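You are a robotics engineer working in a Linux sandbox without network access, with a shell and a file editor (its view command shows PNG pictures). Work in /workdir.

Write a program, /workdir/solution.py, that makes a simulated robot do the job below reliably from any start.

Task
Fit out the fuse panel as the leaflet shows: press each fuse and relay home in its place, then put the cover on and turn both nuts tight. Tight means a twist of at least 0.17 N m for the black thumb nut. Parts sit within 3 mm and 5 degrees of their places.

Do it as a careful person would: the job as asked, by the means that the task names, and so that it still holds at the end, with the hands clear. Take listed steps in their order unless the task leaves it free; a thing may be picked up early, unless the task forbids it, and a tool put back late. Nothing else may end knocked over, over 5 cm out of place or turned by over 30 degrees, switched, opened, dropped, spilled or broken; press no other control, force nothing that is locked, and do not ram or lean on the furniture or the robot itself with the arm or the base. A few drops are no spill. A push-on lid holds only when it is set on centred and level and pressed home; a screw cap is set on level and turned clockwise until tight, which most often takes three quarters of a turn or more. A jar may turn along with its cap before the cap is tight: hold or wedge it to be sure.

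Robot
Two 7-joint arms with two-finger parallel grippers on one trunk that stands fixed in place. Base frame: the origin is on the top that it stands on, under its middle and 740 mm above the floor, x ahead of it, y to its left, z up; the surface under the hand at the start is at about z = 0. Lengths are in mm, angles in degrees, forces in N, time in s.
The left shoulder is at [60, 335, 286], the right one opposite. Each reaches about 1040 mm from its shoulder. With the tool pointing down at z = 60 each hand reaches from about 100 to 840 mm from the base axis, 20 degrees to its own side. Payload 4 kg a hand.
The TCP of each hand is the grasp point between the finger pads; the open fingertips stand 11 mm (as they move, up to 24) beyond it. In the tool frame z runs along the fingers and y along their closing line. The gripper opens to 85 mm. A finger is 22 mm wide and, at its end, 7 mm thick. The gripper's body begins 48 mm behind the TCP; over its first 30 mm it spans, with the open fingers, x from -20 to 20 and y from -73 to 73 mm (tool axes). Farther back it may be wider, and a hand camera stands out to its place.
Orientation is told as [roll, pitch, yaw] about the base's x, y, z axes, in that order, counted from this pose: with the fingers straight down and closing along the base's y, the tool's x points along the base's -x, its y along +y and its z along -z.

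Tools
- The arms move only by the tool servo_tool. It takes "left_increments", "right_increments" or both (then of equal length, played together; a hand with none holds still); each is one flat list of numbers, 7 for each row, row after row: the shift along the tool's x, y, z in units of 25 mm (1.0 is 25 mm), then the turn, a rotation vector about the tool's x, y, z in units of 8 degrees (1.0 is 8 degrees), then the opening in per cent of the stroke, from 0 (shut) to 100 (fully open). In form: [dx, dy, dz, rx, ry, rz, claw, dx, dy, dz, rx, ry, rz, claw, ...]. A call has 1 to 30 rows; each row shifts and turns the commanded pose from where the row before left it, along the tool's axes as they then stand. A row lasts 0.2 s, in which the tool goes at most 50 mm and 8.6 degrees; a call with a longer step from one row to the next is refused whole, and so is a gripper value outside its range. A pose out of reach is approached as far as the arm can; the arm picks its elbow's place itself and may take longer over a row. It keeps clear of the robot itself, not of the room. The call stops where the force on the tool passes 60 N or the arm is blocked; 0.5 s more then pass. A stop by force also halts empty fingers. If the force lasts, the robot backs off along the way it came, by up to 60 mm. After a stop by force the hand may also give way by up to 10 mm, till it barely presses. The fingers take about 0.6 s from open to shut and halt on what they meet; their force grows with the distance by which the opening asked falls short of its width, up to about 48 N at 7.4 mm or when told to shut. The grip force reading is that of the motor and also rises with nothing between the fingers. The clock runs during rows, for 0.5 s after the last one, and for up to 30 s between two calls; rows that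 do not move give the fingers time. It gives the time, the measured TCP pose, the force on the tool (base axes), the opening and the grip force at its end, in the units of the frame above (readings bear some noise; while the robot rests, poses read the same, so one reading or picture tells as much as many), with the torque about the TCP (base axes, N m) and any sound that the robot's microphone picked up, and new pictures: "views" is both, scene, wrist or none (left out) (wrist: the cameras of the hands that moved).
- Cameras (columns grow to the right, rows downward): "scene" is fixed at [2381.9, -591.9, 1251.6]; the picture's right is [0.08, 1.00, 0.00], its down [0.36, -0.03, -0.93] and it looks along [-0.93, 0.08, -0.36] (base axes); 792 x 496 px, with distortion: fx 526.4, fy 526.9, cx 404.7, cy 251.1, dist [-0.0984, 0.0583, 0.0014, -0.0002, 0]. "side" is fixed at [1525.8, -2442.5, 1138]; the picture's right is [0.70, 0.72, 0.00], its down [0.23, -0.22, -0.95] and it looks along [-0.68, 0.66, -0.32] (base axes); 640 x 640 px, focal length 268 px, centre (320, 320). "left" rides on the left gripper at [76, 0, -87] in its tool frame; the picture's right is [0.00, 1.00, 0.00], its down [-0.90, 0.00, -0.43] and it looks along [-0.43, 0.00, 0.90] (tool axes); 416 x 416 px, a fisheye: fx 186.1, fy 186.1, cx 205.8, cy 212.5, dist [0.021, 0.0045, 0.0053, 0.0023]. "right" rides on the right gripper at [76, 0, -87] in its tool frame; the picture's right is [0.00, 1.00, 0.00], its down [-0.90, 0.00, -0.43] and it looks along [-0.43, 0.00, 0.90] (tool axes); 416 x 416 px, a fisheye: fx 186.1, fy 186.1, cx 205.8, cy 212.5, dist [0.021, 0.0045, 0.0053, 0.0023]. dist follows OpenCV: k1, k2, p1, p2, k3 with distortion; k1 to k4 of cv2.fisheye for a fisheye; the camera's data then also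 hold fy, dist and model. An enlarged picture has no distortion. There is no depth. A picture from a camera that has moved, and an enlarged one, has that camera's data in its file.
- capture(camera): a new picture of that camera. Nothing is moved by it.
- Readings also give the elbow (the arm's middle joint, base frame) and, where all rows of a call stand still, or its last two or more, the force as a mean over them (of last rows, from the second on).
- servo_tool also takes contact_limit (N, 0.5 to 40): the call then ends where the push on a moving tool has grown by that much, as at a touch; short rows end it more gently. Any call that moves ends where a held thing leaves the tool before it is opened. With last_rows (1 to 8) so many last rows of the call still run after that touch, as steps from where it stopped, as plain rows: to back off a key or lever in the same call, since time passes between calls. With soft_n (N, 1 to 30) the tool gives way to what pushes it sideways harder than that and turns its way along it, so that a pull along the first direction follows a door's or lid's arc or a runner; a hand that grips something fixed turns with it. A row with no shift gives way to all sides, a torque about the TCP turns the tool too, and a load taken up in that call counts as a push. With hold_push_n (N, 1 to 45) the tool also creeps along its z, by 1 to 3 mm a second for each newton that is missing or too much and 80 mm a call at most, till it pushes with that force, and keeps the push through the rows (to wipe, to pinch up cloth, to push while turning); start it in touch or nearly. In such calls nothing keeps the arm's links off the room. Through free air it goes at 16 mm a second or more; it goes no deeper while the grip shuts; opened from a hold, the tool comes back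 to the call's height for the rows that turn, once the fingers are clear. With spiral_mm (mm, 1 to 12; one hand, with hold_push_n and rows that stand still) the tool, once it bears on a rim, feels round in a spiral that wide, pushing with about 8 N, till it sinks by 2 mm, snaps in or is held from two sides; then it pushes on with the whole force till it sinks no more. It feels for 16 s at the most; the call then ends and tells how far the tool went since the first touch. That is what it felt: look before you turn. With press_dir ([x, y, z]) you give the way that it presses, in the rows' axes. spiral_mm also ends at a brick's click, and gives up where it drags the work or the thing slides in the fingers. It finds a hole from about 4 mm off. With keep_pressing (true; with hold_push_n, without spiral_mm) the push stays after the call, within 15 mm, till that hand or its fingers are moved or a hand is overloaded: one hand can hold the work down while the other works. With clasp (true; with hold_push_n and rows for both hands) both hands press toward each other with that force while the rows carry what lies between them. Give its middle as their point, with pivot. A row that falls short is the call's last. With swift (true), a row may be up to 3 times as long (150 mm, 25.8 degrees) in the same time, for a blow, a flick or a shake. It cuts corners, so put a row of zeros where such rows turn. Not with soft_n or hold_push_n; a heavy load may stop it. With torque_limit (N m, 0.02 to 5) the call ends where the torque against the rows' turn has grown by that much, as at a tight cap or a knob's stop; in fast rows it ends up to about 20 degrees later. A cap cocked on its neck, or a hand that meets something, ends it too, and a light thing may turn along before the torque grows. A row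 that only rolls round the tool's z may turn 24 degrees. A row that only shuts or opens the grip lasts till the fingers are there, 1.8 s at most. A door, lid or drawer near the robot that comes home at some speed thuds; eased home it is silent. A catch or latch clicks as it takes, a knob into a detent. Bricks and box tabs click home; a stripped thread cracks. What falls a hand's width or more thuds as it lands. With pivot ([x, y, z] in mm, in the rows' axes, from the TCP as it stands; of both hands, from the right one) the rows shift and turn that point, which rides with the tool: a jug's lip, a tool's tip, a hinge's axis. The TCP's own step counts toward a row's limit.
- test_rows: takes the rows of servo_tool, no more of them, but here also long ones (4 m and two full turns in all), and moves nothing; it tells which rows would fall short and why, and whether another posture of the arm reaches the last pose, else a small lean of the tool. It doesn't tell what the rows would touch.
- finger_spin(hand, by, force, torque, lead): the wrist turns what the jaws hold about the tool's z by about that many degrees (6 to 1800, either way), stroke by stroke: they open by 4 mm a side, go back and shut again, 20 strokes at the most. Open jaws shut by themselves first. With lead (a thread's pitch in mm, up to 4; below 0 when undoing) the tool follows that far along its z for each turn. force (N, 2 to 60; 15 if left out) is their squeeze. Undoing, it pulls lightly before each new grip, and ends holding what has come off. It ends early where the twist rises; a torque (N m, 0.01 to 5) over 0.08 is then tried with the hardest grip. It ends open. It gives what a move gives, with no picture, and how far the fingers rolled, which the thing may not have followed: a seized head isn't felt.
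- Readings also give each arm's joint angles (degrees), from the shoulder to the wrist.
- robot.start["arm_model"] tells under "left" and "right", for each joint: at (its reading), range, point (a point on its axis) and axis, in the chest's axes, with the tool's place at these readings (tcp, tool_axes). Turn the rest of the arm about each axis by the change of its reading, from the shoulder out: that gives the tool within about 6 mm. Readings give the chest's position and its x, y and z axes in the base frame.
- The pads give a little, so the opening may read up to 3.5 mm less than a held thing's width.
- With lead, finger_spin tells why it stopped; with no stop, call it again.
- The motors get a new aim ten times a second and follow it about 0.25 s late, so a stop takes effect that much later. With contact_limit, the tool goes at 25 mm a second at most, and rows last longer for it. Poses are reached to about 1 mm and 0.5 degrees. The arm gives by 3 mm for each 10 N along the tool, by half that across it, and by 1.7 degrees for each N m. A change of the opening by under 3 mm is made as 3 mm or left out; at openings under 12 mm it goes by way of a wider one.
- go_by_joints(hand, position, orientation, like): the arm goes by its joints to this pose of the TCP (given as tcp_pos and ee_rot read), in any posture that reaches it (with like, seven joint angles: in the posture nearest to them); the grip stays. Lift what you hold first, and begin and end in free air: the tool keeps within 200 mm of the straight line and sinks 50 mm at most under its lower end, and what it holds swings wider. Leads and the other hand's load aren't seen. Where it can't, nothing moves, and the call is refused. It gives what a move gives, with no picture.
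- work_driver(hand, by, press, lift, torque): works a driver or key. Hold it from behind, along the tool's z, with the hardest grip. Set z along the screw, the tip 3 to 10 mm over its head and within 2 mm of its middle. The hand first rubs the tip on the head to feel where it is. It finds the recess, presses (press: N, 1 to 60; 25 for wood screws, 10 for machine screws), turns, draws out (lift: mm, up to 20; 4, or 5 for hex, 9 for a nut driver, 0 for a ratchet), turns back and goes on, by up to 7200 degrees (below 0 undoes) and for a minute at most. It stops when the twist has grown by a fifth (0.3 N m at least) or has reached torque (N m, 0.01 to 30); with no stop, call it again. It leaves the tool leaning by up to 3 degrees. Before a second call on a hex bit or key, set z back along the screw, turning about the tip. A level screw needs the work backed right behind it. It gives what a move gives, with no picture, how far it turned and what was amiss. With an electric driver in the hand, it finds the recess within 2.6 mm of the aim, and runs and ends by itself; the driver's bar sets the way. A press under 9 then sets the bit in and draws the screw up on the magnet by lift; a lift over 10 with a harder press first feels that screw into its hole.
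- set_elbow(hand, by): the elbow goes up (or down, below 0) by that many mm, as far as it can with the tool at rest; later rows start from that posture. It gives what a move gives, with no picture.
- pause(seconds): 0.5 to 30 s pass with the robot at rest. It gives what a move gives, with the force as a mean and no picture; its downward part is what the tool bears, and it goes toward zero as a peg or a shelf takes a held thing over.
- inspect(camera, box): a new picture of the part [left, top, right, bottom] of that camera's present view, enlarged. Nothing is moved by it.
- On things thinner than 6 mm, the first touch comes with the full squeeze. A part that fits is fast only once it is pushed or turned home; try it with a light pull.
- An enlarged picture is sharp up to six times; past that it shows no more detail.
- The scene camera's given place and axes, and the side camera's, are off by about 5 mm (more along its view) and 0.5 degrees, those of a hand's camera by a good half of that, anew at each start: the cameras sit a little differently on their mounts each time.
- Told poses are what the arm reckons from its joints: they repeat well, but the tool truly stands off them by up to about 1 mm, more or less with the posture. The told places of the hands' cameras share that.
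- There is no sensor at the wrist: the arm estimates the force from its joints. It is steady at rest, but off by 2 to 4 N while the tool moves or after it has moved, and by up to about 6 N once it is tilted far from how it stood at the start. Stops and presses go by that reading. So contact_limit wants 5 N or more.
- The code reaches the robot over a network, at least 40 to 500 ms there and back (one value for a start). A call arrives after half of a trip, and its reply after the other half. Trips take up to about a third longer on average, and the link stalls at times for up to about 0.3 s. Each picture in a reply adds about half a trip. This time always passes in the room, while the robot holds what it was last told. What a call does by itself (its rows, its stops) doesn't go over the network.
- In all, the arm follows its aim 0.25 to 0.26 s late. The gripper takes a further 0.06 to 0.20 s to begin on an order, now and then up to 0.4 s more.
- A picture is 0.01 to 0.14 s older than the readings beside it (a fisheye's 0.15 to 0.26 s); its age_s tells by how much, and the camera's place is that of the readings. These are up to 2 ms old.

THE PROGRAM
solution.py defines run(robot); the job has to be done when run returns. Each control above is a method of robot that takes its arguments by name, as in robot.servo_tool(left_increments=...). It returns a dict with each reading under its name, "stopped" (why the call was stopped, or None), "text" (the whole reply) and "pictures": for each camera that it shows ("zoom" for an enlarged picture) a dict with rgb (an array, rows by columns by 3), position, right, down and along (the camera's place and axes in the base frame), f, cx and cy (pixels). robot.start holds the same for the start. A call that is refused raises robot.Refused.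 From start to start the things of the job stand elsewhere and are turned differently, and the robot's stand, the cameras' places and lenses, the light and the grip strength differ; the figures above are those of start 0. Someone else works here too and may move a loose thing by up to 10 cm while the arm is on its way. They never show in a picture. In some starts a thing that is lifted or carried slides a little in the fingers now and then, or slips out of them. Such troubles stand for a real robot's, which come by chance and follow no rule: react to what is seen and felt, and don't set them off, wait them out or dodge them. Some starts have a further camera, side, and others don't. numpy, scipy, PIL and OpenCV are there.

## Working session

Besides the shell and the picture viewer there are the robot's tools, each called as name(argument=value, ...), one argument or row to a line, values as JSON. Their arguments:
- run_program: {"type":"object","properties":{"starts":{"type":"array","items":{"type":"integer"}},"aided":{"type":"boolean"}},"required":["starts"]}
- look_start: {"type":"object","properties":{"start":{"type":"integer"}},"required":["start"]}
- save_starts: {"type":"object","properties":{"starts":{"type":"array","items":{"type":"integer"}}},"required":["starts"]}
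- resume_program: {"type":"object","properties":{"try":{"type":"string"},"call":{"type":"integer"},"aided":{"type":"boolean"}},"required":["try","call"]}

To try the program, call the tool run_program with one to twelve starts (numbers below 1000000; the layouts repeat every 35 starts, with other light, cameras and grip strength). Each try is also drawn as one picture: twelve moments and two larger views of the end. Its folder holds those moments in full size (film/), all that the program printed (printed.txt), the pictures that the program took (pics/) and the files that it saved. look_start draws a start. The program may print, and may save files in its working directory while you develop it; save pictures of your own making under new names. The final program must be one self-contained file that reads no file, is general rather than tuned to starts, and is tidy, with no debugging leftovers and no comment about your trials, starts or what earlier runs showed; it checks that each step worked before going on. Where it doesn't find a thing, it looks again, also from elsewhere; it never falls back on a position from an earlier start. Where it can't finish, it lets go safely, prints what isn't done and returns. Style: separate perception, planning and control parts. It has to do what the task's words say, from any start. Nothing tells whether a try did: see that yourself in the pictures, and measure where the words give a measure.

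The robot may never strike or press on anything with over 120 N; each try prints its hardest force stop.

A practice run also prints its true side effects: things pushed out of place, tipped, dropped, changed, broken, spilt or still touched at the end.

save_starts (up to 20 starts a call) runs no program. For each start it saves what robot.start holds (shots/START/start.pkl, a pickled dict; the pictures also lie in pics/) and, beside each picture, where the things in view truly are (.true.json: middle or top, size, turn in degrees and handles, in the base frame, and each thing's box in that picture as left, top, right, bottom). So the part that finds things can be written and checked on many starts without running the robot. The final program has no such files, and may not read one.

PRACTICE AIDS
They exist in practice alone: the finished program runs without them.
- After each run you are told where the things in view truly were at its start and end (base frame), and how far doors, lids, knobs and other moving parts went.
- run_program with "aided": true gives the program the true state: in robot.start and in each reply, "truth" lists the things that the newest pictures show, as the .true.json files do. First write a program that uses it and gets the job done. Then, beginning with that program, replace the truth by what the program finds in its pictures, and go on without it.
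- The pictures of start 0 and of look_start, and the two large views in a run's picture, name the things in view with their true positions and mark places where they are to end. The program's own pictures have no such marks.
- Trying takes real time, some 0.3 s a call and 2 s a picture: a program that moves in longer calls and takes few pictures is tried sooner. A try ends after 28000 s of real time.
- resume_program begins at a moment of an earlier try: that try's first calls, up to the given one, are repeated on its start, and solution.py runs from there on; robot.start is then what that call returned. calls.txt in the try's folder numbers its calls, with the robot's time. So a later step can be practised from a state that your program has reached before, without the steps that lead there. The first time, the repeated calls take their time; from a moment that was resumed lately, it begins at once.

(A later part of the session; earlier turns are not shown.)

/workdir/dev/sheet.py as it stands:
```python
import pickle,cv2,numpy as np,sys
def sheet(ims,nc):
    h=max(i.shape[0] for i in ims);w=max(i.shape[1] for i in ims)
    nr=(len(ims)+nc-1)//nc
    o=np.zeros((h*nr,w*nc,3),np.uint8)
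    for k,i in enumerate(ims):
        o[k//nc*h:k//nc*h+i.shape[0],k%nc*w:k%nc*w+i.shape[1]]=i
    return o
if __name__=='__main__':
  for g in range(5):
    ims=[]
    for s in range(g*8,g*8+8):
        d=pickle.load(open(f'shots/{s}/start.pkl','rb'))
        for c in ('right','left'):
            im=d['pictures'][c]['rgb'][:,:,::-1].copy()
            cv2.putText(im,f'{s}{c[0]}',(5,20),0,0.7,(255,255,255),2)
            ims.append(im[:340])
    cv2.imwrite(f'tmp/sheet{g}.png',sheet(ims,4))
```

View /workdir/tmp/sheet0.png

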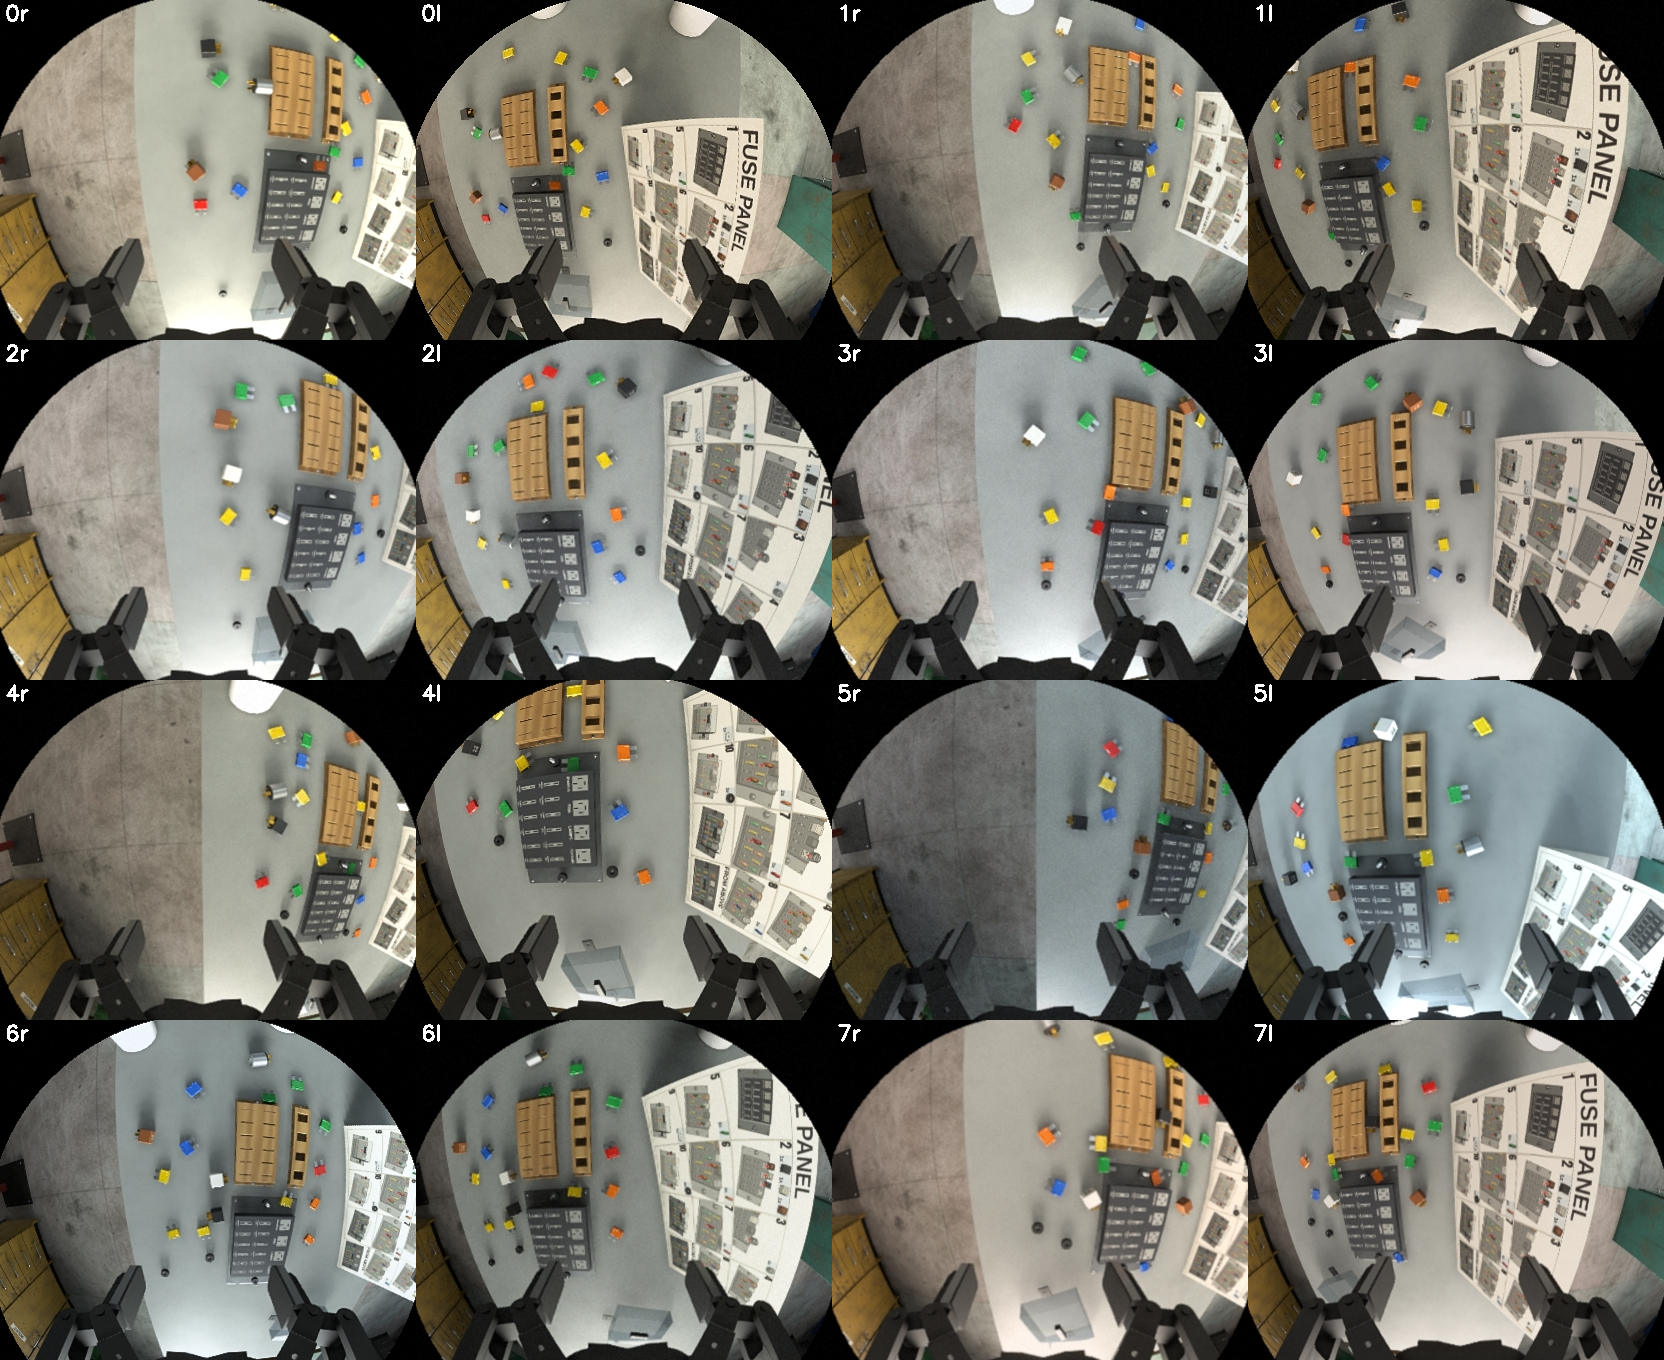

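```bash
cd /workdir && cat > dev/base.py <<'E'
import numpy as np, cv2, pickle
from scipy.spatial.transform import Rotation as Rot
R0=np.diag([-1.,1.,-1.])
def rot_of(rpy): return Rot.from_euler('xyz',rpy,degrees=True).as_matrix()@R0
def rpy_of(R): return Rot.from_matrix(R@R0.T).as_euler('xyz',degrees=True)
class Arm:
    def __init__(s,robot,h):
        s.r=robot;s.h=h;s.last=robot.start;s.claw=100;s.sync()
    def sync(s):
        s.p=np.array(s.last[s.h+'_tcp_pos'],float);s.R=rot_of(s.last[s.h+'_ee_rot'])
    def move(s,p,R=None,claw=None,step=40,**kw):
        R=s.R if R is None else R
        if claw is not None:s.claw=claw
        p=np.array(p,float)
        rv=Rot.from_matrix(s.R.T@R).as_rotvec()
        n=int(max(1,np.ceil(np.linalg.norm(p-s.p)/step),np.ceil(np.degrees(np.linalg.norm(rv))/8)))
        rows=[];Rc=s.R
        for i in range(n):
            rows.append(list(Rc.T@(p-s.p)/n/25)+list(np.degrees(rv)/n/8)+[s.claw])
            Rc=Rc@Rot.from_rotvec(rv/n).as_matrix()
        for i in range(0,n,30):
            s.last=s.r.servo_tool(**{s.h+'_increments':[float(x) for r in rows[i:i+30] for x in r]},**kw)
            if s.last['stopped']: print('STOP',s.last['text']);break
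        s.sync()
        print(s.h,'to',p.round(1),'got',s.p,s.last[s.h+'_ee_rot'],s.last[s.h+'_joint angles'],s.last[s.h+'_force'],s.last['t'])
        return s.last
def save(name,pic):
    cv2.imwrite(name+'.png',pic['rgb'][:,:,::-1]);pickle.dump(pic,open(name+'.pkl','wb'))
E
cat dev/base.py > solution.py; cat >> solution.py <<'E'
def run(robot):
    L=Arm(robot,'left');Rr=Arm(robot,'right')
    r=robot.inspect(camera='left',box=[190,100,380,290]);print(r['text']);print({k:v for k,v in r['pictures']['zoom'].items() if k!='rgb'},r['pictures']['zoom']['rgb'].shape)
    save('a0',r['pictures']['zoom'])
    Rr.move([400,-350,300])
    L.move([560,100,280],rot_of([0,0,0]))
    L.move([560,100,280],rot_of([45,0,0]))
    save('a1',robot.capture(camera='left')['pictures']['left'])
    save('a2',robot.inspect(camera='left',box=[90,0,330,240])['pictures']['zoom'])
    L.move([630,-40,200],rot_of([0,0,0]))
    save('a3',robot.capture(camera='left')['pictures']['left'])
    save('a4',robot.inspect(camera='left',box=[110,30,310,230])['pictures']['zoom'])
    save('a5',robot.inspect(camera='left',box=[170,90,240,160])['pictures']['zoom'])
    L.move([380,-40,200],rot_of([0,0,0]))
    save('a6',robot.inspect(camera='left',box=[110,30,310,230])['pictures']['zoom'])
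    L.move([800,0,200],rot_of([0,0,0]))
    save('a7',robot.inspect(camera='left',box=[110,100,310,300])['pictures']['zoom'])
E
```

```text
(no output)
```

run_program(
  starts=[0],
  aided=true,
)

```text
start 0: the program ran to its end; ended at 15 s after 14 calls; force stops 0; side effects: none; picture: runs/003_start0/film.png
truly, at the start (base frame, mm): panel cover middle [872.0, -7.0, 34.0], turned -2.0 degrees; yellow blade fuse middle [171.0, 46.0, 4.0], turned 63.0 degrees; yellow blade fuse middle [131.0, -98.0, 4.0], turned 5.0 degrees; yellow blade fuse middle [379.0, 81.0, 4.0], turned -53.0 degrees; yellow blade fuse middle [552.0, 90.0, 4.0], turned -111.0 degrees; green blade fuse middle [313.0, -218.0, 4.0], turned -127.0 degrees; green blade fuse middle [435.0, 51.0, 4.0], turned -5.0 degrees; green blade fuse middle [218.0, 105.0, 4.0], turned -25.0 degrees; orange blade fuse middle [470.0, 12.0, 8.0], turned -180.0 degrees; orange blade fuse middle [300.0, 128.0, 4.0], turned -53.0 degrees; red blade fuse middle [580.0, -250.0, 4.0], turned 2.0 degrees; blue blade fuse middle [545.0, -171.0, 4.0], turned -37.0 degrees; blue blade fuse middle [463.0, 134.0, 4.0], turned 12.0 degrees; brown relay middle [495.0, -261.0, 14.0], turned -140.0 degrees; white relay middle [231.0, 177.0, 14.0], turned -53.0 degrees; black relay middle [258.0, -229.0, 14.0], turned 95.0 degrees
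truly, at the end (base frame, mm): panel cover middle [872.0, -7.0, 34.0], turned -2.0 degrees; yellow blade fuse middle [171.0, 46.0, 4.0], turned 63.0 degrees; yellow blade fuse middle [131.0, -98.0, 4.0], turned 5.0 degrees; yellow blade fuse middle [379.0, 81.0, 4.0], turned -53.0 degrees; yellow blade fuse middle [552.0, 90.0, 4.0], turned -111.0 degrees; green blade fuse middle [313.0, -218.0, 4.0], turned -127.0 degrees; green blade fuse middle [435.0, 51.0, 4.0], turned -5.0 degrees; green blade fuse middle [218.0, 105.0, 4.0], turned -25.0 degrees; orange blade fuse middle [470.0, 12.0, 8.0], turned -180.0 degrees; orange blade fuse middle [300.0, 128.0, 4.0], turned -53.0 degrees; red blade fuse middle [580.0, -250.0, 4.0], turned 2.0 degrees; blue blade fuse middle [545.0, -171.0, 4.0], turned -37.0 degrees; blue blade fuse middle [463.0, 134.0, 4.0], turned 12.0 degrees; brown relay middle [495.0, -261.0, 14.0], turned -140.0 degrees; white relay middle [231.0, 177.0, 14.0], turned -53.0 degrees; black relay middle [258.0, -229.0, 14.0], turned 95.0 degrees
1.37 times; it has an f, cx and cy of its own
{'position': array([347.4, 179.4, 432.9]), 'right': array([-1.8e-03,  1.0e+00, -6.0e-04]), 'down': array([0.9031, 0.0018, 0.4296]), 'along': array([ 4.296e-01,  2.000e-04, -9.031e-01]), 'f': 255.3, 'cx': 24.5, 'cy': 254.7, 'age_s': 0.224} (416, 416, 3)
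right to [ 400. -350.  300.] got [ 399.8 -349.7  300.1] [0.1, -0.3, 0.0] [-62.6, 18.4, -75.9, 100.8, 18.4, 75.0, 162.6] [1.7, -1.4, 1.1] 1.6
left to [560. 100. 280.] got [560.  100.8 280.6] [0.0, 0.0, 0.1] [9.3, 38.1, -31.7, 62.3, 19.0, 84.4, 142.8] [0.9, 0.0, -0.7] 4.0
left to [560. 100. 280.] got [560.4  98.7 278.9] [45.0, 0.0, 0.0] [41.0, 58.7, -3.4, 32.8, 38.7, 117.6, 145.8] [3.3, 2.9, 1.5] 6.7
left to [630. -40. 200.] got [628.7 -40.3 200.2] [0.4, 0.3, -0.2] [29.3, 61.9, -19.6, 25.3, 17.4, 94.5, 142.6] [0.8, -0.4, -0.8] 8.8
left to [380. -40. 200.] got [380.4 -39.3 198.6] [-0.3, -0.2, 0.0] [33.1, 32.1, -25.2, 87.0, 14.6, 63.8, 118.8] [0.9, -0.2, -1.6] 11.5
left to [800.   0. 200.] got [674.3 -10.5 199.2] [-0.4, -0.4, -0.1] [27.9, 70.3, -20.5, 5.8, 19.7, 103.6, 150.0] [0.4, -0.5, -1.3] 14.7
```

```bash
cd /workdir && ls -R runs/003_start0 | head -70; cat runs/003_start0/calls.txt | cut -c1-200; cat > dev/m.py <<'E'
import sys,cv2,numpy as np,os
sys.path.insert(0,'/workdir/dev')
from sheet import sheet
# usage: m.py out ncols scale files...
out,nc,sc=sys.argv[1],int(sys.argv[2]),float(sys.argv[3])
ims=[]
for f in sys.argv[4:]:
    im=cv2.imread(f);im=cv2.resize(im,None,fx=sc,fy=sc,interpolation=cv2.INTER_CUBIC if sc>1 else cv2.INTER_AREA)
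    cv2.putText(im,os.path.basename(f)[:-4],(3,14),0,0.5,(255,0,255),1);ims.append(im)
cv2.imwrite(out,sheet(ims,nc))
E
python3 dev/m.py tmp/a.png 3 1.4 $(find runs/003_start0 -name 'a?.png'|sort)
```

```text
runs/003_start0:
a0.pkl
a0.png
a1.pkl
a1.png
a2.pkl
a2.png
a3.pkl
a3.png
a4.pkl
a4.png
a5.pkl
a5.png
a6.pkl
a6.png
a7.pkl
a7.png
calls.txt
film
film.png
pics
printed.txt
solution.py

runs/003_start0/film:
00_0s.png
01_0s.png
02_7s.png
03_7s.png
04_7s.png
05_7s.png
06_15s.png
07_15s.png
08_15s.png
09_15s.png
10_15s.png
11_15s.png

runs/003_start0/pics:
000_left.json
000_left.png
000_right.json
000_right.png
000_scene.json
000_scene.png
000_side.json
000_side.png
001_zoom.json
001_zoom.png
006_left.json
006_left.png
007_zoom.json
007_zoom.png
009_left.json
009_left.png
010_zoom.json
010_zoom.png
011_zoom.json
011_zoom.png
013_zoom.json
013_zoom.png
016_zoom.json
016_zoom.png
1 0.1 s inspect
2 1.6 s servo_tool
3 4.0 s servo_tool
4 6.7 s servo_tool
5 6.8 s capture
6 7.0 s inspect
7 8.8 s servo_tool
8 8.9 s capture
9 9.1 s inspect
10 9.2 s inspect
11 11.5 s servo_tool
12 11.7 s inspect
13 14.7 s servo_tool
14 14.8 s inspect
```

View /workdir/tmp/a.png

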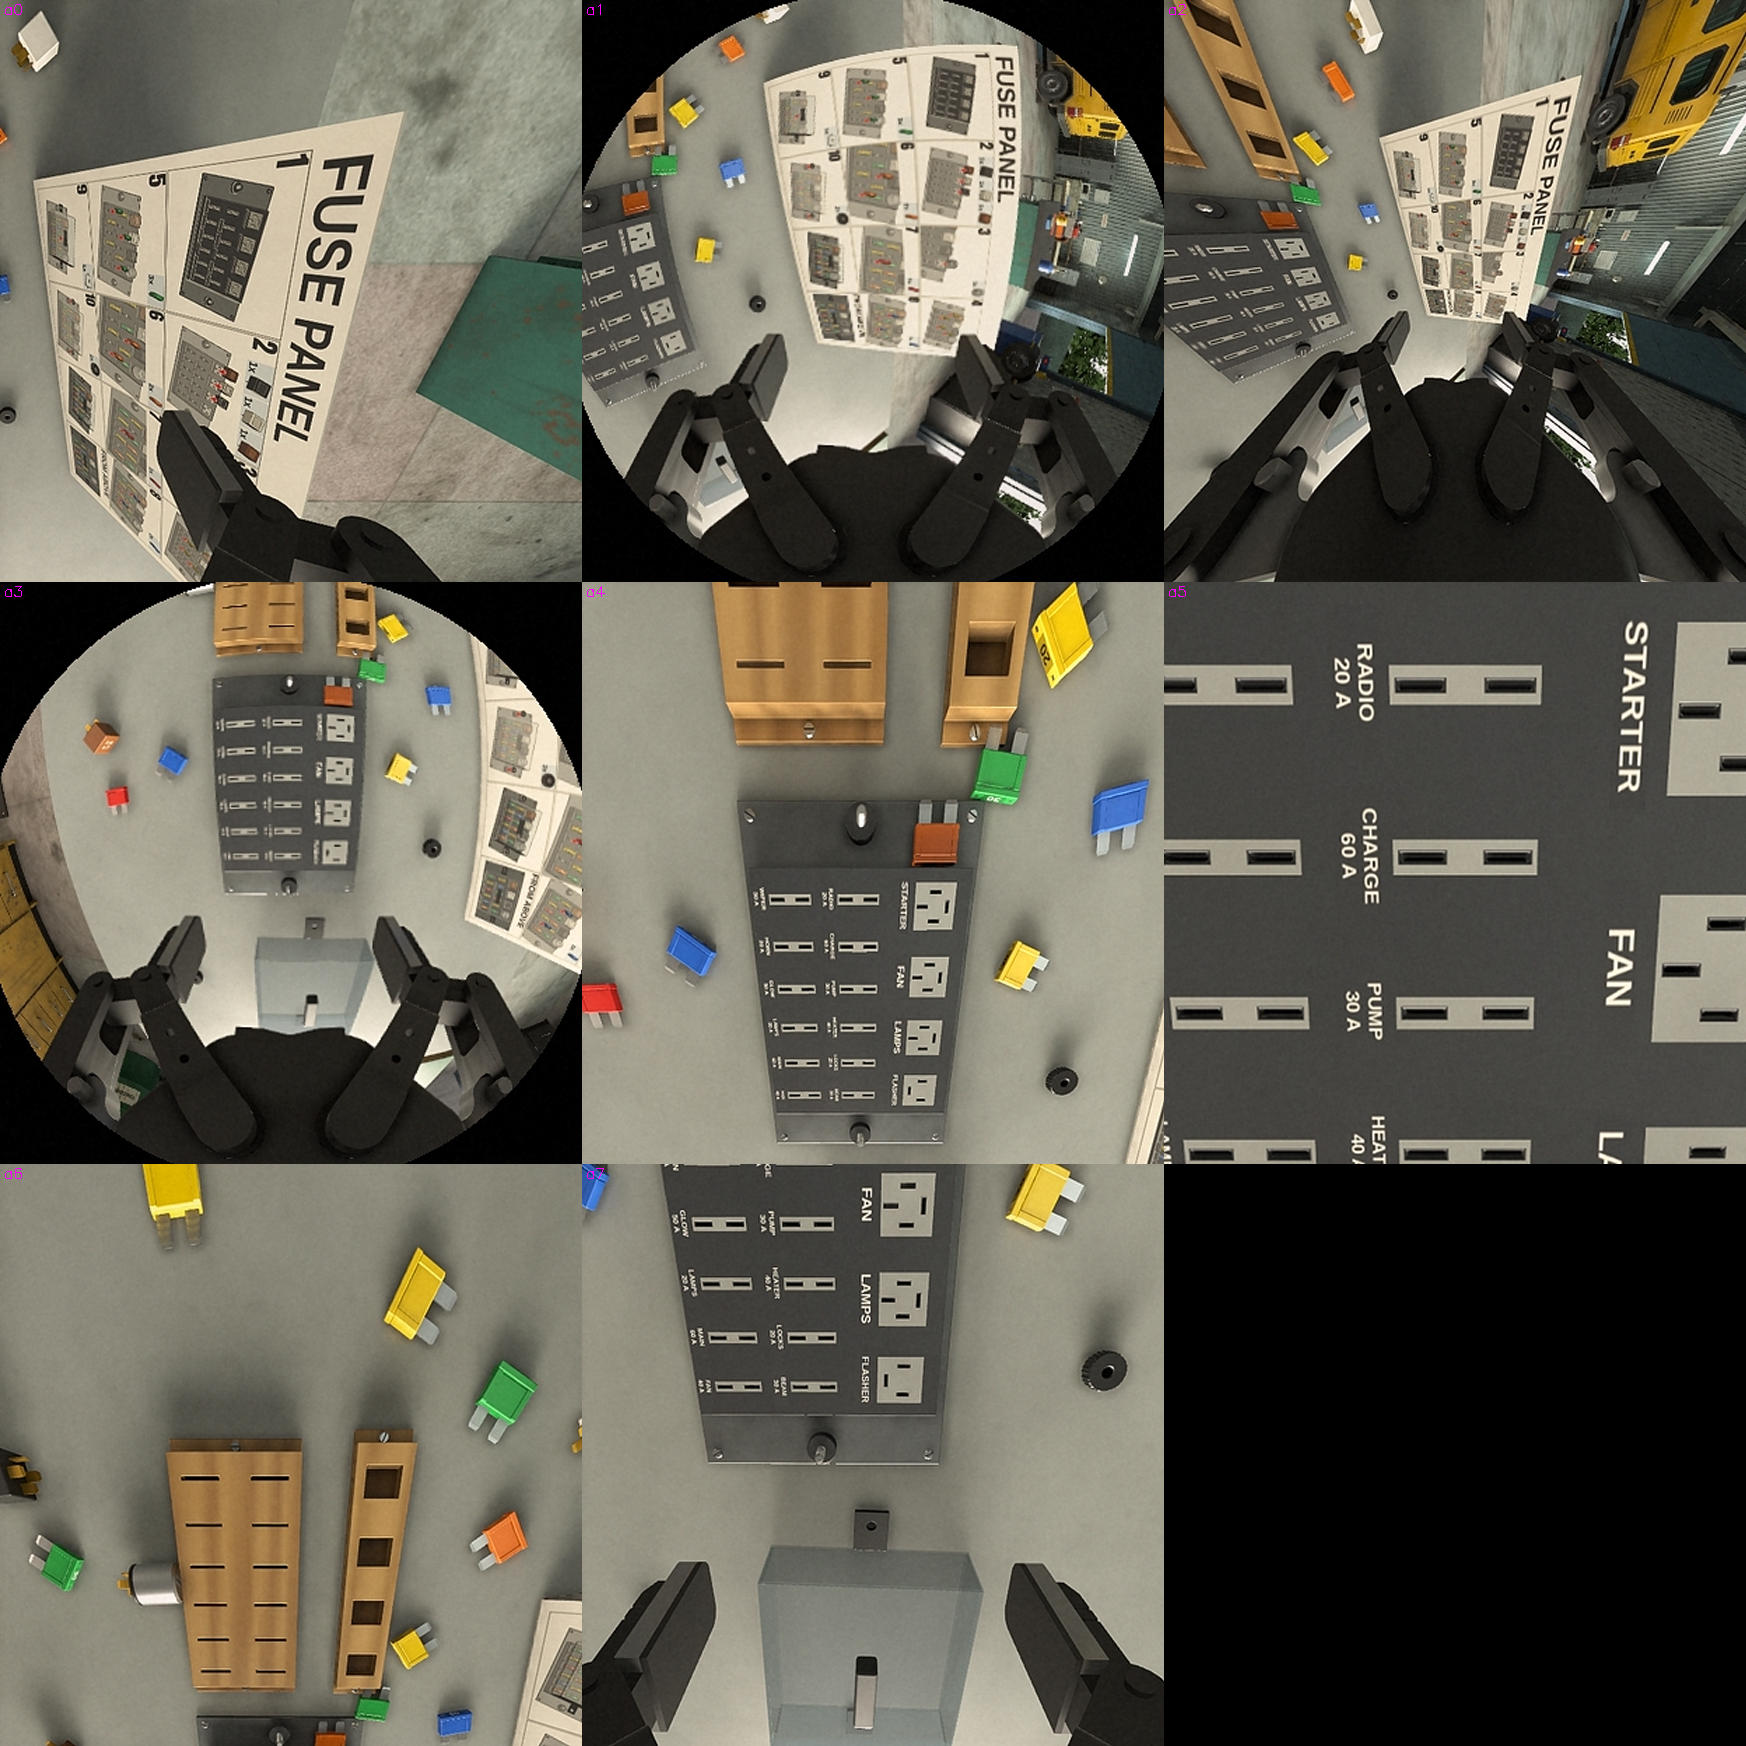

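```bash
cd /workdir && cat dev/base.py > solution.py; cat >> solution.py <<'E'
def run(robot):
    L=Arm(robot,'left');Rr=Arm(robot,'right')
    Rr.move([400,-350,300])
    L.move([560,100,280],rot_of([0,0,0]))
    L.move([560,100,280],rot_of([45,0,0]))
    save('a1',robot.capture(camera='left')['pictures']['left'])
    k=0
    for y in range(20,260,60):
        for x in range(120,310,60):
            p=robot.inspect(camera='left',box=[x,y,x+64,y+64])['pictures']['zoom'];save('z%02d'%k,p);k+=1
            print(x,y,p['f'],p['cx'],p['cy'])
    L.move([630,-40,200],rot_of([0,0,0]))
    save('a3',robot.capture(camera='left')['pictures']['left'])
    save('a4',robot.inspect(camera='left',box=[140,70,270,200])['pictures']['zoom'])
E
```

```text
(no output)
```

run_program(
  starts=[0,1,2],
  aided=true,
)

```text
start 0: the program ran to its end; ended at 12 s after 23 calls; force stops 0; side effects: none; picture: runs/004_start0/film.png
truly, at the start (base frame, mm): panel cover middle [872.0, -7.0, 34.0], turned -2.0 degrees; yellow blade fuse middle [171.0, 46.0, 4.0], turned 63.0 degrees; yellow blade fuse middle [131.0, -98.0, 4.0], turned 5.0 degrees; yellow blade fuse middle [379.0, 81.0, 4.0], turned -53.0 degrees; yellow blade fuse middle [552.0, 90.0, 4.0], turned -111.0 degrees; green blade fuse middle [313.0, -218.0, 4.0], turned -127.0 degrees; green blade fuse middle [435.0, 51.0, 4.0], turned -5.0 degrees; green blade fuse middle [218.0, 105.0, 4.0], turned -25.0 degrees; orange blade fuse middle [470.0, 12.0, 8.0], turned -180.0 degrees; orange blade fuse middle [300.0, 128.0, 4.0], turned -53.0 degrees; red blade fuse middle [580.0, -250.0, 4.0], turned 2.0 degrees; blue blade fuse middle [545.0, -171.0, 4.0], turned -37.0 degrees; blue blade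 fuse middle [463.0, 134.0, 4.0], turned 12.0 degrees; brown relay middle [495.0, -261.0, 14.0], turned -140.0 degrees; white relay middle [231.0, 177.0, 14.0], turned -53.0 degrees; black relay middle [258.0, -229.0, 14.0], turned 95.0 degrees
truly, at the end (base frame, mm): panel cover middle [872.0, -7.0, 34.0], turned -2.0 degrees; yellow blade fuse middle [171.0, 46.0, 4.0], turned 63.0 degrees; yellow blade fuse middle [131.0, -98.0, 4.0], turned 5.0 degrees; yellow blade fuse middle [379.0, 81.0, 4.0], turned -53.0 degrees; yellow blade fuse middle [552.0, 90.0, 4.0], turned -111.0 degrees; green blade fuse middle [313.0, -218.0, 4.0], turned -127.0 degrees; green blade fuse middle [435.0, 51.0, 4.0], turned -5.0 degrees; green blade fuse middle [218.0, 105.0, 4.0], turned -25.0 degrees; orange blade fuse middle [470.0, 12.0, 8.0], turned -180.0 degrees; orange blade fuse middle [300.0, 128.0, 4.0], turned -53.0 degrees; red blade fuse middle [580.0, -250.0, 4.0], turned 2.0 degrees; blue blade fuse middle [545.0, -171.0, 4.0], turned -37.0 degrees; blue blade fuse middle [463.0, 134.0, 4.0], turned 12.0 degrees; brown relay middle [495.0, -261.0, 14.0], turned -140.0 degrees; white relay middle [231.0, 177.0, 14.0], turned -53.0 degrees; black relay middle [258.0, -229.0, 14.0], turned 95.0 degrees
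right to [ 400. -350.  300.] got [ 399.8 -350.3  300. ] [0.1, -0.3, 0.0] [-62.7, 18.4, -75.9, 100.7, 18.4, 75.0, 162.7] [1.3, 0.0, 0.2] 1.4
left to [560. 100. 280.] got [560.1 100.  281. ] [0.0, 0.0, 0.1] [9.4, 38.1, -31.7, 62.2, 19.0, 84.5, 142.7] [-0.2, 0.3, -0.9] 3.8
left to [560. 100. 280.] got [559.7 100.2 279.4] [44.9, 0.0, 0.1] [40.5, 58.3, -4.7, 33.4, 39.5, 117.6, 145.3] [3.4, 2.4, 2.1] 5.7
120 20 456.1 415.2 788.4
180 20 534.2 179.9 850.4
240 20 432.0 -36.4 771.6
300 20 280.2 -184.9 600.6
120 80 775.9 487.1 715.3
180 80 871.8 171.9 751.2
240 80 744.3 -125.9 705.1
300 80 516.0 -298.3 615.4
120 140 1032.9 537.6 458.7
180 140 1126.6 167.5 467.2
240 140 979.1 -181.9 451.2
300 140 666.1 -367.1 403.8
120 200 1068.4 541.9 83.9
180 200 1169.0 166.7 79.7
240 200 1019.3 -190.1 86.6
300 200 709.4 -391.5 107.3
left to [630. -40. 200.] got [629.4 -40.8 198.8] [0.1, 0.0, -0.2] [28.9, 61.7, -20.9, 26.3, 18.5, 93.5, 142.2] [0.9, -0.3, -2.1] 11.3

start 1: the program ran to its end; ended at 17 s after 23 calls; force stops 0; side effects: none; picture: runs/004_start1/film.png
truly, at the start (base frame, mm): panel cover middle [941.0, -44.0, 34.0], turned 155.0 degrees; yellow blade fuse middle [414.0, -238.0, 4.0], turned 130.0 degrees; yellow blade fuse middle [224.0, -293.0, 4.0], turned 120.0 degrees; yellow blade fuse middle [519.0, 82.0, 4.0], turned -91.0 degrees; yellow blade fuse middle [480.0, 10.0, 4.0], turned 114.0 degrees; green blade fuse middle [600.0, -184.0, 7.0], turned -90.0 degrees; green blade fuse middle [314.0, -296.0, 4.0], turned 117.0 degrees; green blade fuse middle [342.0, 100.0, 4.0], turned 75.0 degrees; orange blade fuse middle [257.0, 76.0, 4.0], turned -20.0 degrees; orange blade fuse middle [203.0, -55.0, 4.0], turned -9.0 degrees; red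 blade fuse middle [380.0, -335.0, 4.0], turned -119.0 degrees; blue blade fuse middle [100.0, -28.0, 4.0], turned 79.0 degrees; blue blade fuse middle [413.0, 4.0, 7.0], turned 90.0 degrees; brown relay middle [516.0, -237.0, 14.0], turned -26.0 degrees; white relay middle [150.0, -223.0, 14.0], turned -17.0 degrees; black relay middle [98.0, 57.0, 14.0], turned 9.0 degrees
truly, at the end (base frame, mm): panel cover middle [941.0, -44.0, 34.0], turned 155.0 degrees; yellow blade fuse middle [414.0, -238.0, 4.0], turned 130.0 degrees; yellow blade fuse middle [224.0, -293.0, 4.0], turned 120.0 degrees; yellow blade fuse middle [519.0, 82.0, 4.0], turned -91.0 degrees; yellow blade fuse middle [480.0, 10.0, 4.0], turned 114.0 degrees; green blade fuse middle [600.0, -184.0, 7.0], turned -90.0 degrees; green blade fuse middle [314.0, -296.0, 4.0], turned 117.0 degrees; green blade fuse middle [342.0, 100.0, 4.0], turned 75.0 degrees; orange blade fuse middle [257.0, 76.0, 4.0], turned -20.0 degrees; orange blade fuse middle [203.0, -55.0, 4.0], turned -9.0 degrees; red blade fuse middle [380.0, -335.0, 4.0], turned -119.0 degrees; blue blade fuse middle [100.0, -28.0, 4.0], turned 79.0 degrees; blue blade fuse middle [413.0, 4.0, 7.0], turned 90.0 degrees; brown relay middle [516.0, -237.0, 14.0], turned -26.0 degrees; white relay middle [150.0, -223.0, 14.0], turned -17.0 degrees; black relay middle [98.0, 57.0, 14.0], turned 9.0 degrees
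right to [ 400. -350.  300.] got [ 399.5 -350.   299.4] [0.0, -0.2, 0.0] [-64.7, 27.3, -88.2, 100.8, 27.9, 79.5, 151.3] [-0.8, -2.0, 2.0] 1.3
left to [560. 100. 280.] got [560.4  99.2 279.5] [0.1, 0.1, 0.0] [5.3, 40.6, -42.1, 61.9, 26.0, 86.1, 138.3] [-0.5, 0.8, -0.6] 3.1
left to [560. 100. 280.] got [559.1 100.6 281. ] [44.8, 0.0, -0.1] [40.4, 58.0, -5.4, 33.8, 39.9, 117.6, 145.2] [-1.0, 2.7, -0.8] 5.5
120 20 456.1 415.2 788.4
180 20 534.2 179.9 850.4
240 20 432.0 -36.4 771.6
300 20 280.2 -184.9 600.6
120 80 775.9 487.1 715.3
180 80 871.8 171.9 751.2
240 80 744.3 -125.9 705.1
300 80 516.0 -298.3 615.4
120 140 1032.9 537.6 458.7
180 140 1126.6 167.5 467.2
240 140 979.1 -181.9 451.2
300 140 666.1 -367.1 403.8
120 200 1068.4 541.9 83.9
180 200 1169.0 166.7 79.7
240 200 1019.3 -190.1 86.6
300 200 709.4 -391.5 107.3
left to [630. -40. 200.] got [630.9 -39.3 199.1] [0.4, -0.2, 0.3] [28.8, 61.8, -21.3, 26.1, 19.2, 93.7, 141.7] [-1.5, 0.0, -1.2] 15.7

start 2: the program ran to its end; ended at 18 s after 23 calls; force stops 0; side effects: none; picture: runs/004_start2/film.png
truly, at the start (base frame, mm): panel cover middle [881.0, -75.0, 34.0], turned -175.0 degrees; yellow blade fuse middle [345.0, 97.0, 4.0], turned 121.0 degrees; yellow blade fuse middle [226.0, -47.0, 4.0], turned 179.0 degrees; yellow blade fuse middle [527.0, -248.0, 4.0], turned -127.0 degrees; yellow blade fuse middle [653.0, -202.0, 4.0], turned -91.0 degrees; green blade fuse middle [166.0, 71.0, 4.0], turned -152.0 degrees; green blade fuse middle [296.0, -144.0, 4.0], turned 23.0 degrees; green blade fuse middle [284.0, -226.0, 4.0], turned 85.0 degrees; orange blade fuse middle [460.0, 122.0, 4.0], turned 105.0 degrees; orange blade fuse middle [157.0, -76.0, 4.0], turned -72.0 degrees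; red blade fuse middle [137.0, -19.0, 4.0], turned 147.0 degrees; blue blade fuse middle [534.0, 79.0, 4.0], turned 109.0 degrees; blue blade fuse middle [620.0, 118.0, 4.0], turned -57.0 degrees; brown relay middle [346.0, -261.0, 14.0], turned 80.0 degrees; white relay middle [447.0, -251.0, 14.0], turned -14.0 degrees; black relay middle [196.0, 131.0, 14.0], turned -138.0 degrees
truly, at the end (base frame, mm): panel cover middle [881.0, -75.0, 34.0], turned -175.0 degrees; yellow blade fuse middle [345.0, 97.0, 4.0], turned 121.0 degrees; yellow blade fuse middle [226.0, -47.0, 4.0], turned 179.0 degrees; yellow blade fuse middle [527.0, -248.0, 4.0], turned -127.0 degrees; yellow blade fuse middle [653.0, -202.0, 4.0], turned -91.0 degrees; green blade fuse middle [166.0, 71.0, 4.0], turned -152.0 degrees; green blade fuse middle [296.0, -144.0, 4.0], turned 23.0 degrees; green blade fuse middle [284.0, -226.0, 4.0], turned 85.0 degrees; orange blade fuse middle [460.0, 122.0, 4.0], turned 105.0 degrees; orange blade fuse middle [157.0, -76.0, 4.0], turned -72.0 degrees; red blade fuse middle [137.0, -19.0, 4.0], turned 147.0 degrees; blue blade fuse middle [534.0, 79.0, 4.0], turned 109.0 degrees; blue blade fuse middle [620.0, 118.0, 4.0], turned -57.0 degrees; brown relay middle [346.0, -261.0, 14.0], turned 80.0 degrees; white relay middle [447.0, -251.0, 14.0], turned -14.0 degrees; black relay middle [196.0, 131.0, 14.0], turned -138.0 degrees
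right to [ 400. -350.  300.] got [ 399.1 -350.5  300.4] [0.0, -0.3, -0.1] [-59.6, 14.8, -68.8, 100.8, 14.3, 73.9, 167.5] [-1.1, -0.7, 0.7] 1.5
left to [560. 100. 280.] got [560.1 100.6 279.1] [0.0, 0.3, 0.0] [6.7, 39.7, -38.1, 62.0, 23.1, 85.5, 140.2] [-2.5, 0.9, 0.0] 3.1
left to [560. 100. 280.] got [559.5  99.  280.9] [44.9, -0.3, 0.0] [40.9, 58.2, -4.2, 33.3, 39.3, 117.6, 145.4] [0.3, -2.6, 0.5] 5.9
120 20 456.1 415.2 788.4
180 20 534.2 179.9 850.4
240 20 432.0 -36.4 771.6
300 20 280.2 -184.9 600.6
120 80 775.9 487.1 715.3
180 80 871.8 171.9 751.2
240 80 744.3 -125.9 705.1
300 80 516.0 -298.3 615.4
120 140 1032.9 537.6 458.7
180 140 1126.6 167.5 467.2
240 140 979.1 -181.9 451.2
300 140 666.1 -367.1 403.8
120 200 1068.4 541.9 83.9
180 200 1169.0 166.7 79.7
240 200 1019.3 -190.1 86.6
300 200 709.4 -391.5 107.3
left to [630. -40. 200.] got [630.4 -40.2 199.8] [0.2, -0.1, 0.1] [29.0, 61.6, -20.3, 26.2, 18.0, 93.6, 142.1] [-0.8, 0.5, -0.9] 17.1
```

```bash
cd /workdir && cat > dev/mos.py <<'E'
import pickle,glob,cv2,numpy as np,sys
def mosaic(d,F=1000,W=2400,H=2600,cx=700,cy=1700):
    o=np.zeros((H,W,3),np.uint8)
    ps=[pickle.load(open(f,'rb')) for f in sorted(glob.glob(d+'/z*.pkl'))]
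    for p in sorted(ps,key=lambda p:p['f']):
        s=F/p['f'];M=np.array([[s,0,cx-s*p['cx']],[0,s,cy-s*p['cy']]])
        cv2.warpAffine(p['rgb'][:,:,::-1].copy(),M,(W,H),o,flags=cv2.INTER_CUBIC,borderMode=cv2.BORDER_TRANSPARENT)
    return o
for s in range(3):
    o=mosaic(f'runs/004_start{s}');cv2.imwrite(f'tmp/mos{s}.png',o)
E
python3 dev/mos.py; python3 dev/m.py tmp/a.png 3 0.25 tmp/mos?.png
```

```text
(no output)
```

View /workdir/tmp/a.png

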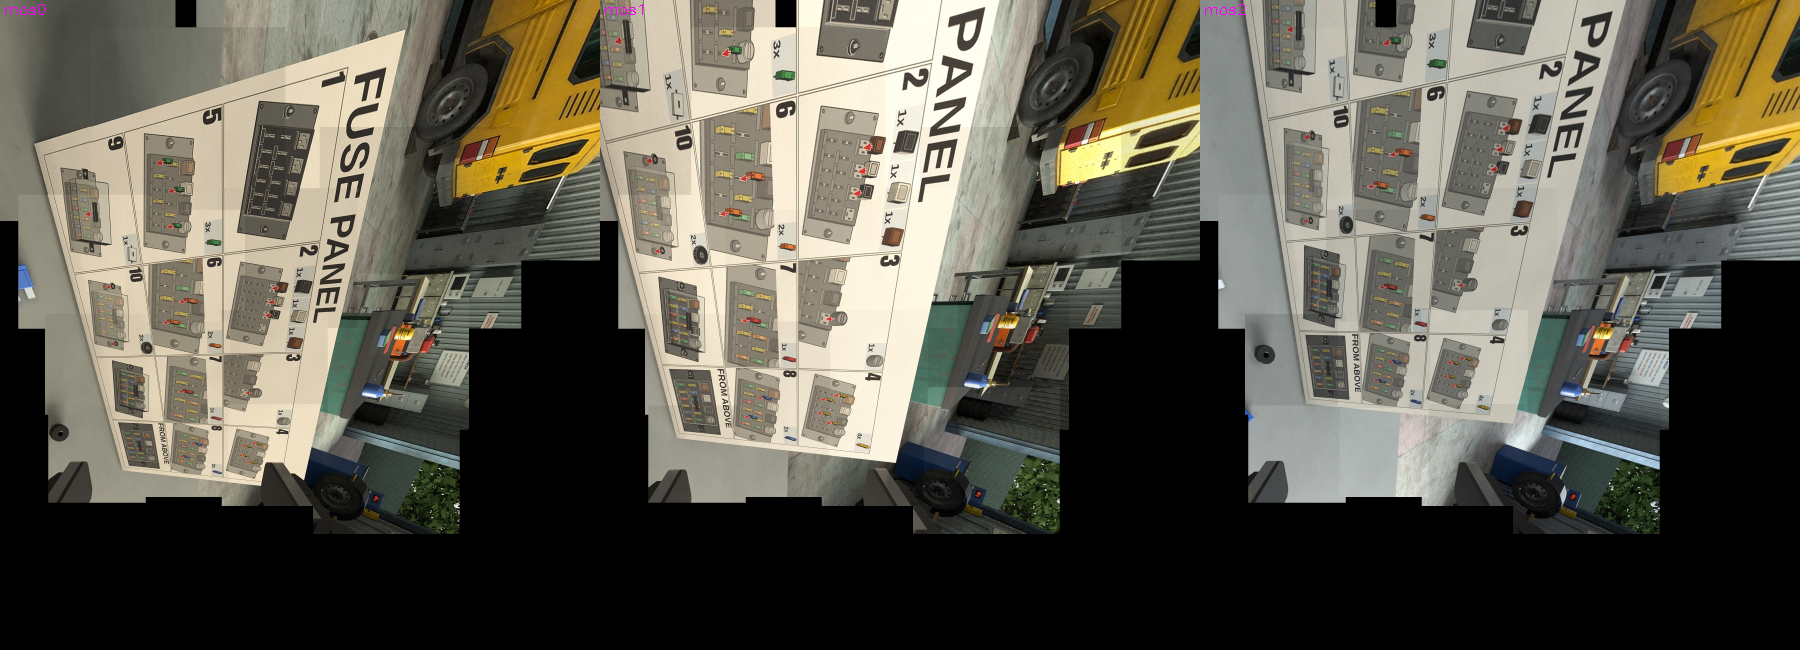

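```bash
cd /workdir && python3 - <<'E'
import cv2,numpy as np
o=cv2.imread('tmp/mos0.png')
src=np.float32([[405,30],[283,489],[122,471],[35,144]])*4
W,H=2000,1400
M=cv2.getPerspectiveTransform(src,np.float32([[0,0],[W,0],[W,H],[0,H]]))
a=cv2.warpPerspective(o,M,(W,H),flags=cv2.INTER_CUBIC);cv2.imwrite('tmp/leaf0.png',a)
sift=cv2.SIFT_create();k0,d0=sift.detectAndCompute(a,None)
for s in (1,2):
    b=cv2.imread(f'tmp/mos{s}.png')
    b=cv2.warpPerspective(b,np.array([[1,0,700],[0,1,300],[0,0,1.]])@M,(3000,2000),flags=cv2.INTER_CUBIC)
    k,d=sift.detectAndCompute(b,None)
    m=[x for x,y in cv2.BFMatcher().knnMatch(d,d0,k=2) if x.distance<.75*y.distance]
    Hh,i=cv2.findHomography(np.float32([k[x.queryIdx].pt for x in m]),np.float32([k0[x.trainIdx].pt for x in m]),cv2.RANSAC,4)
    print(i.sum());cv2.imwrite(f'tmp/leaf{s}.png',cv2.warpPerspective(b,Hh,(W,H)))
E
python3 dev/m.py tmp/a.png 3 1.5 runs/004_start?/a4.png
```

```text
1840
1383
```

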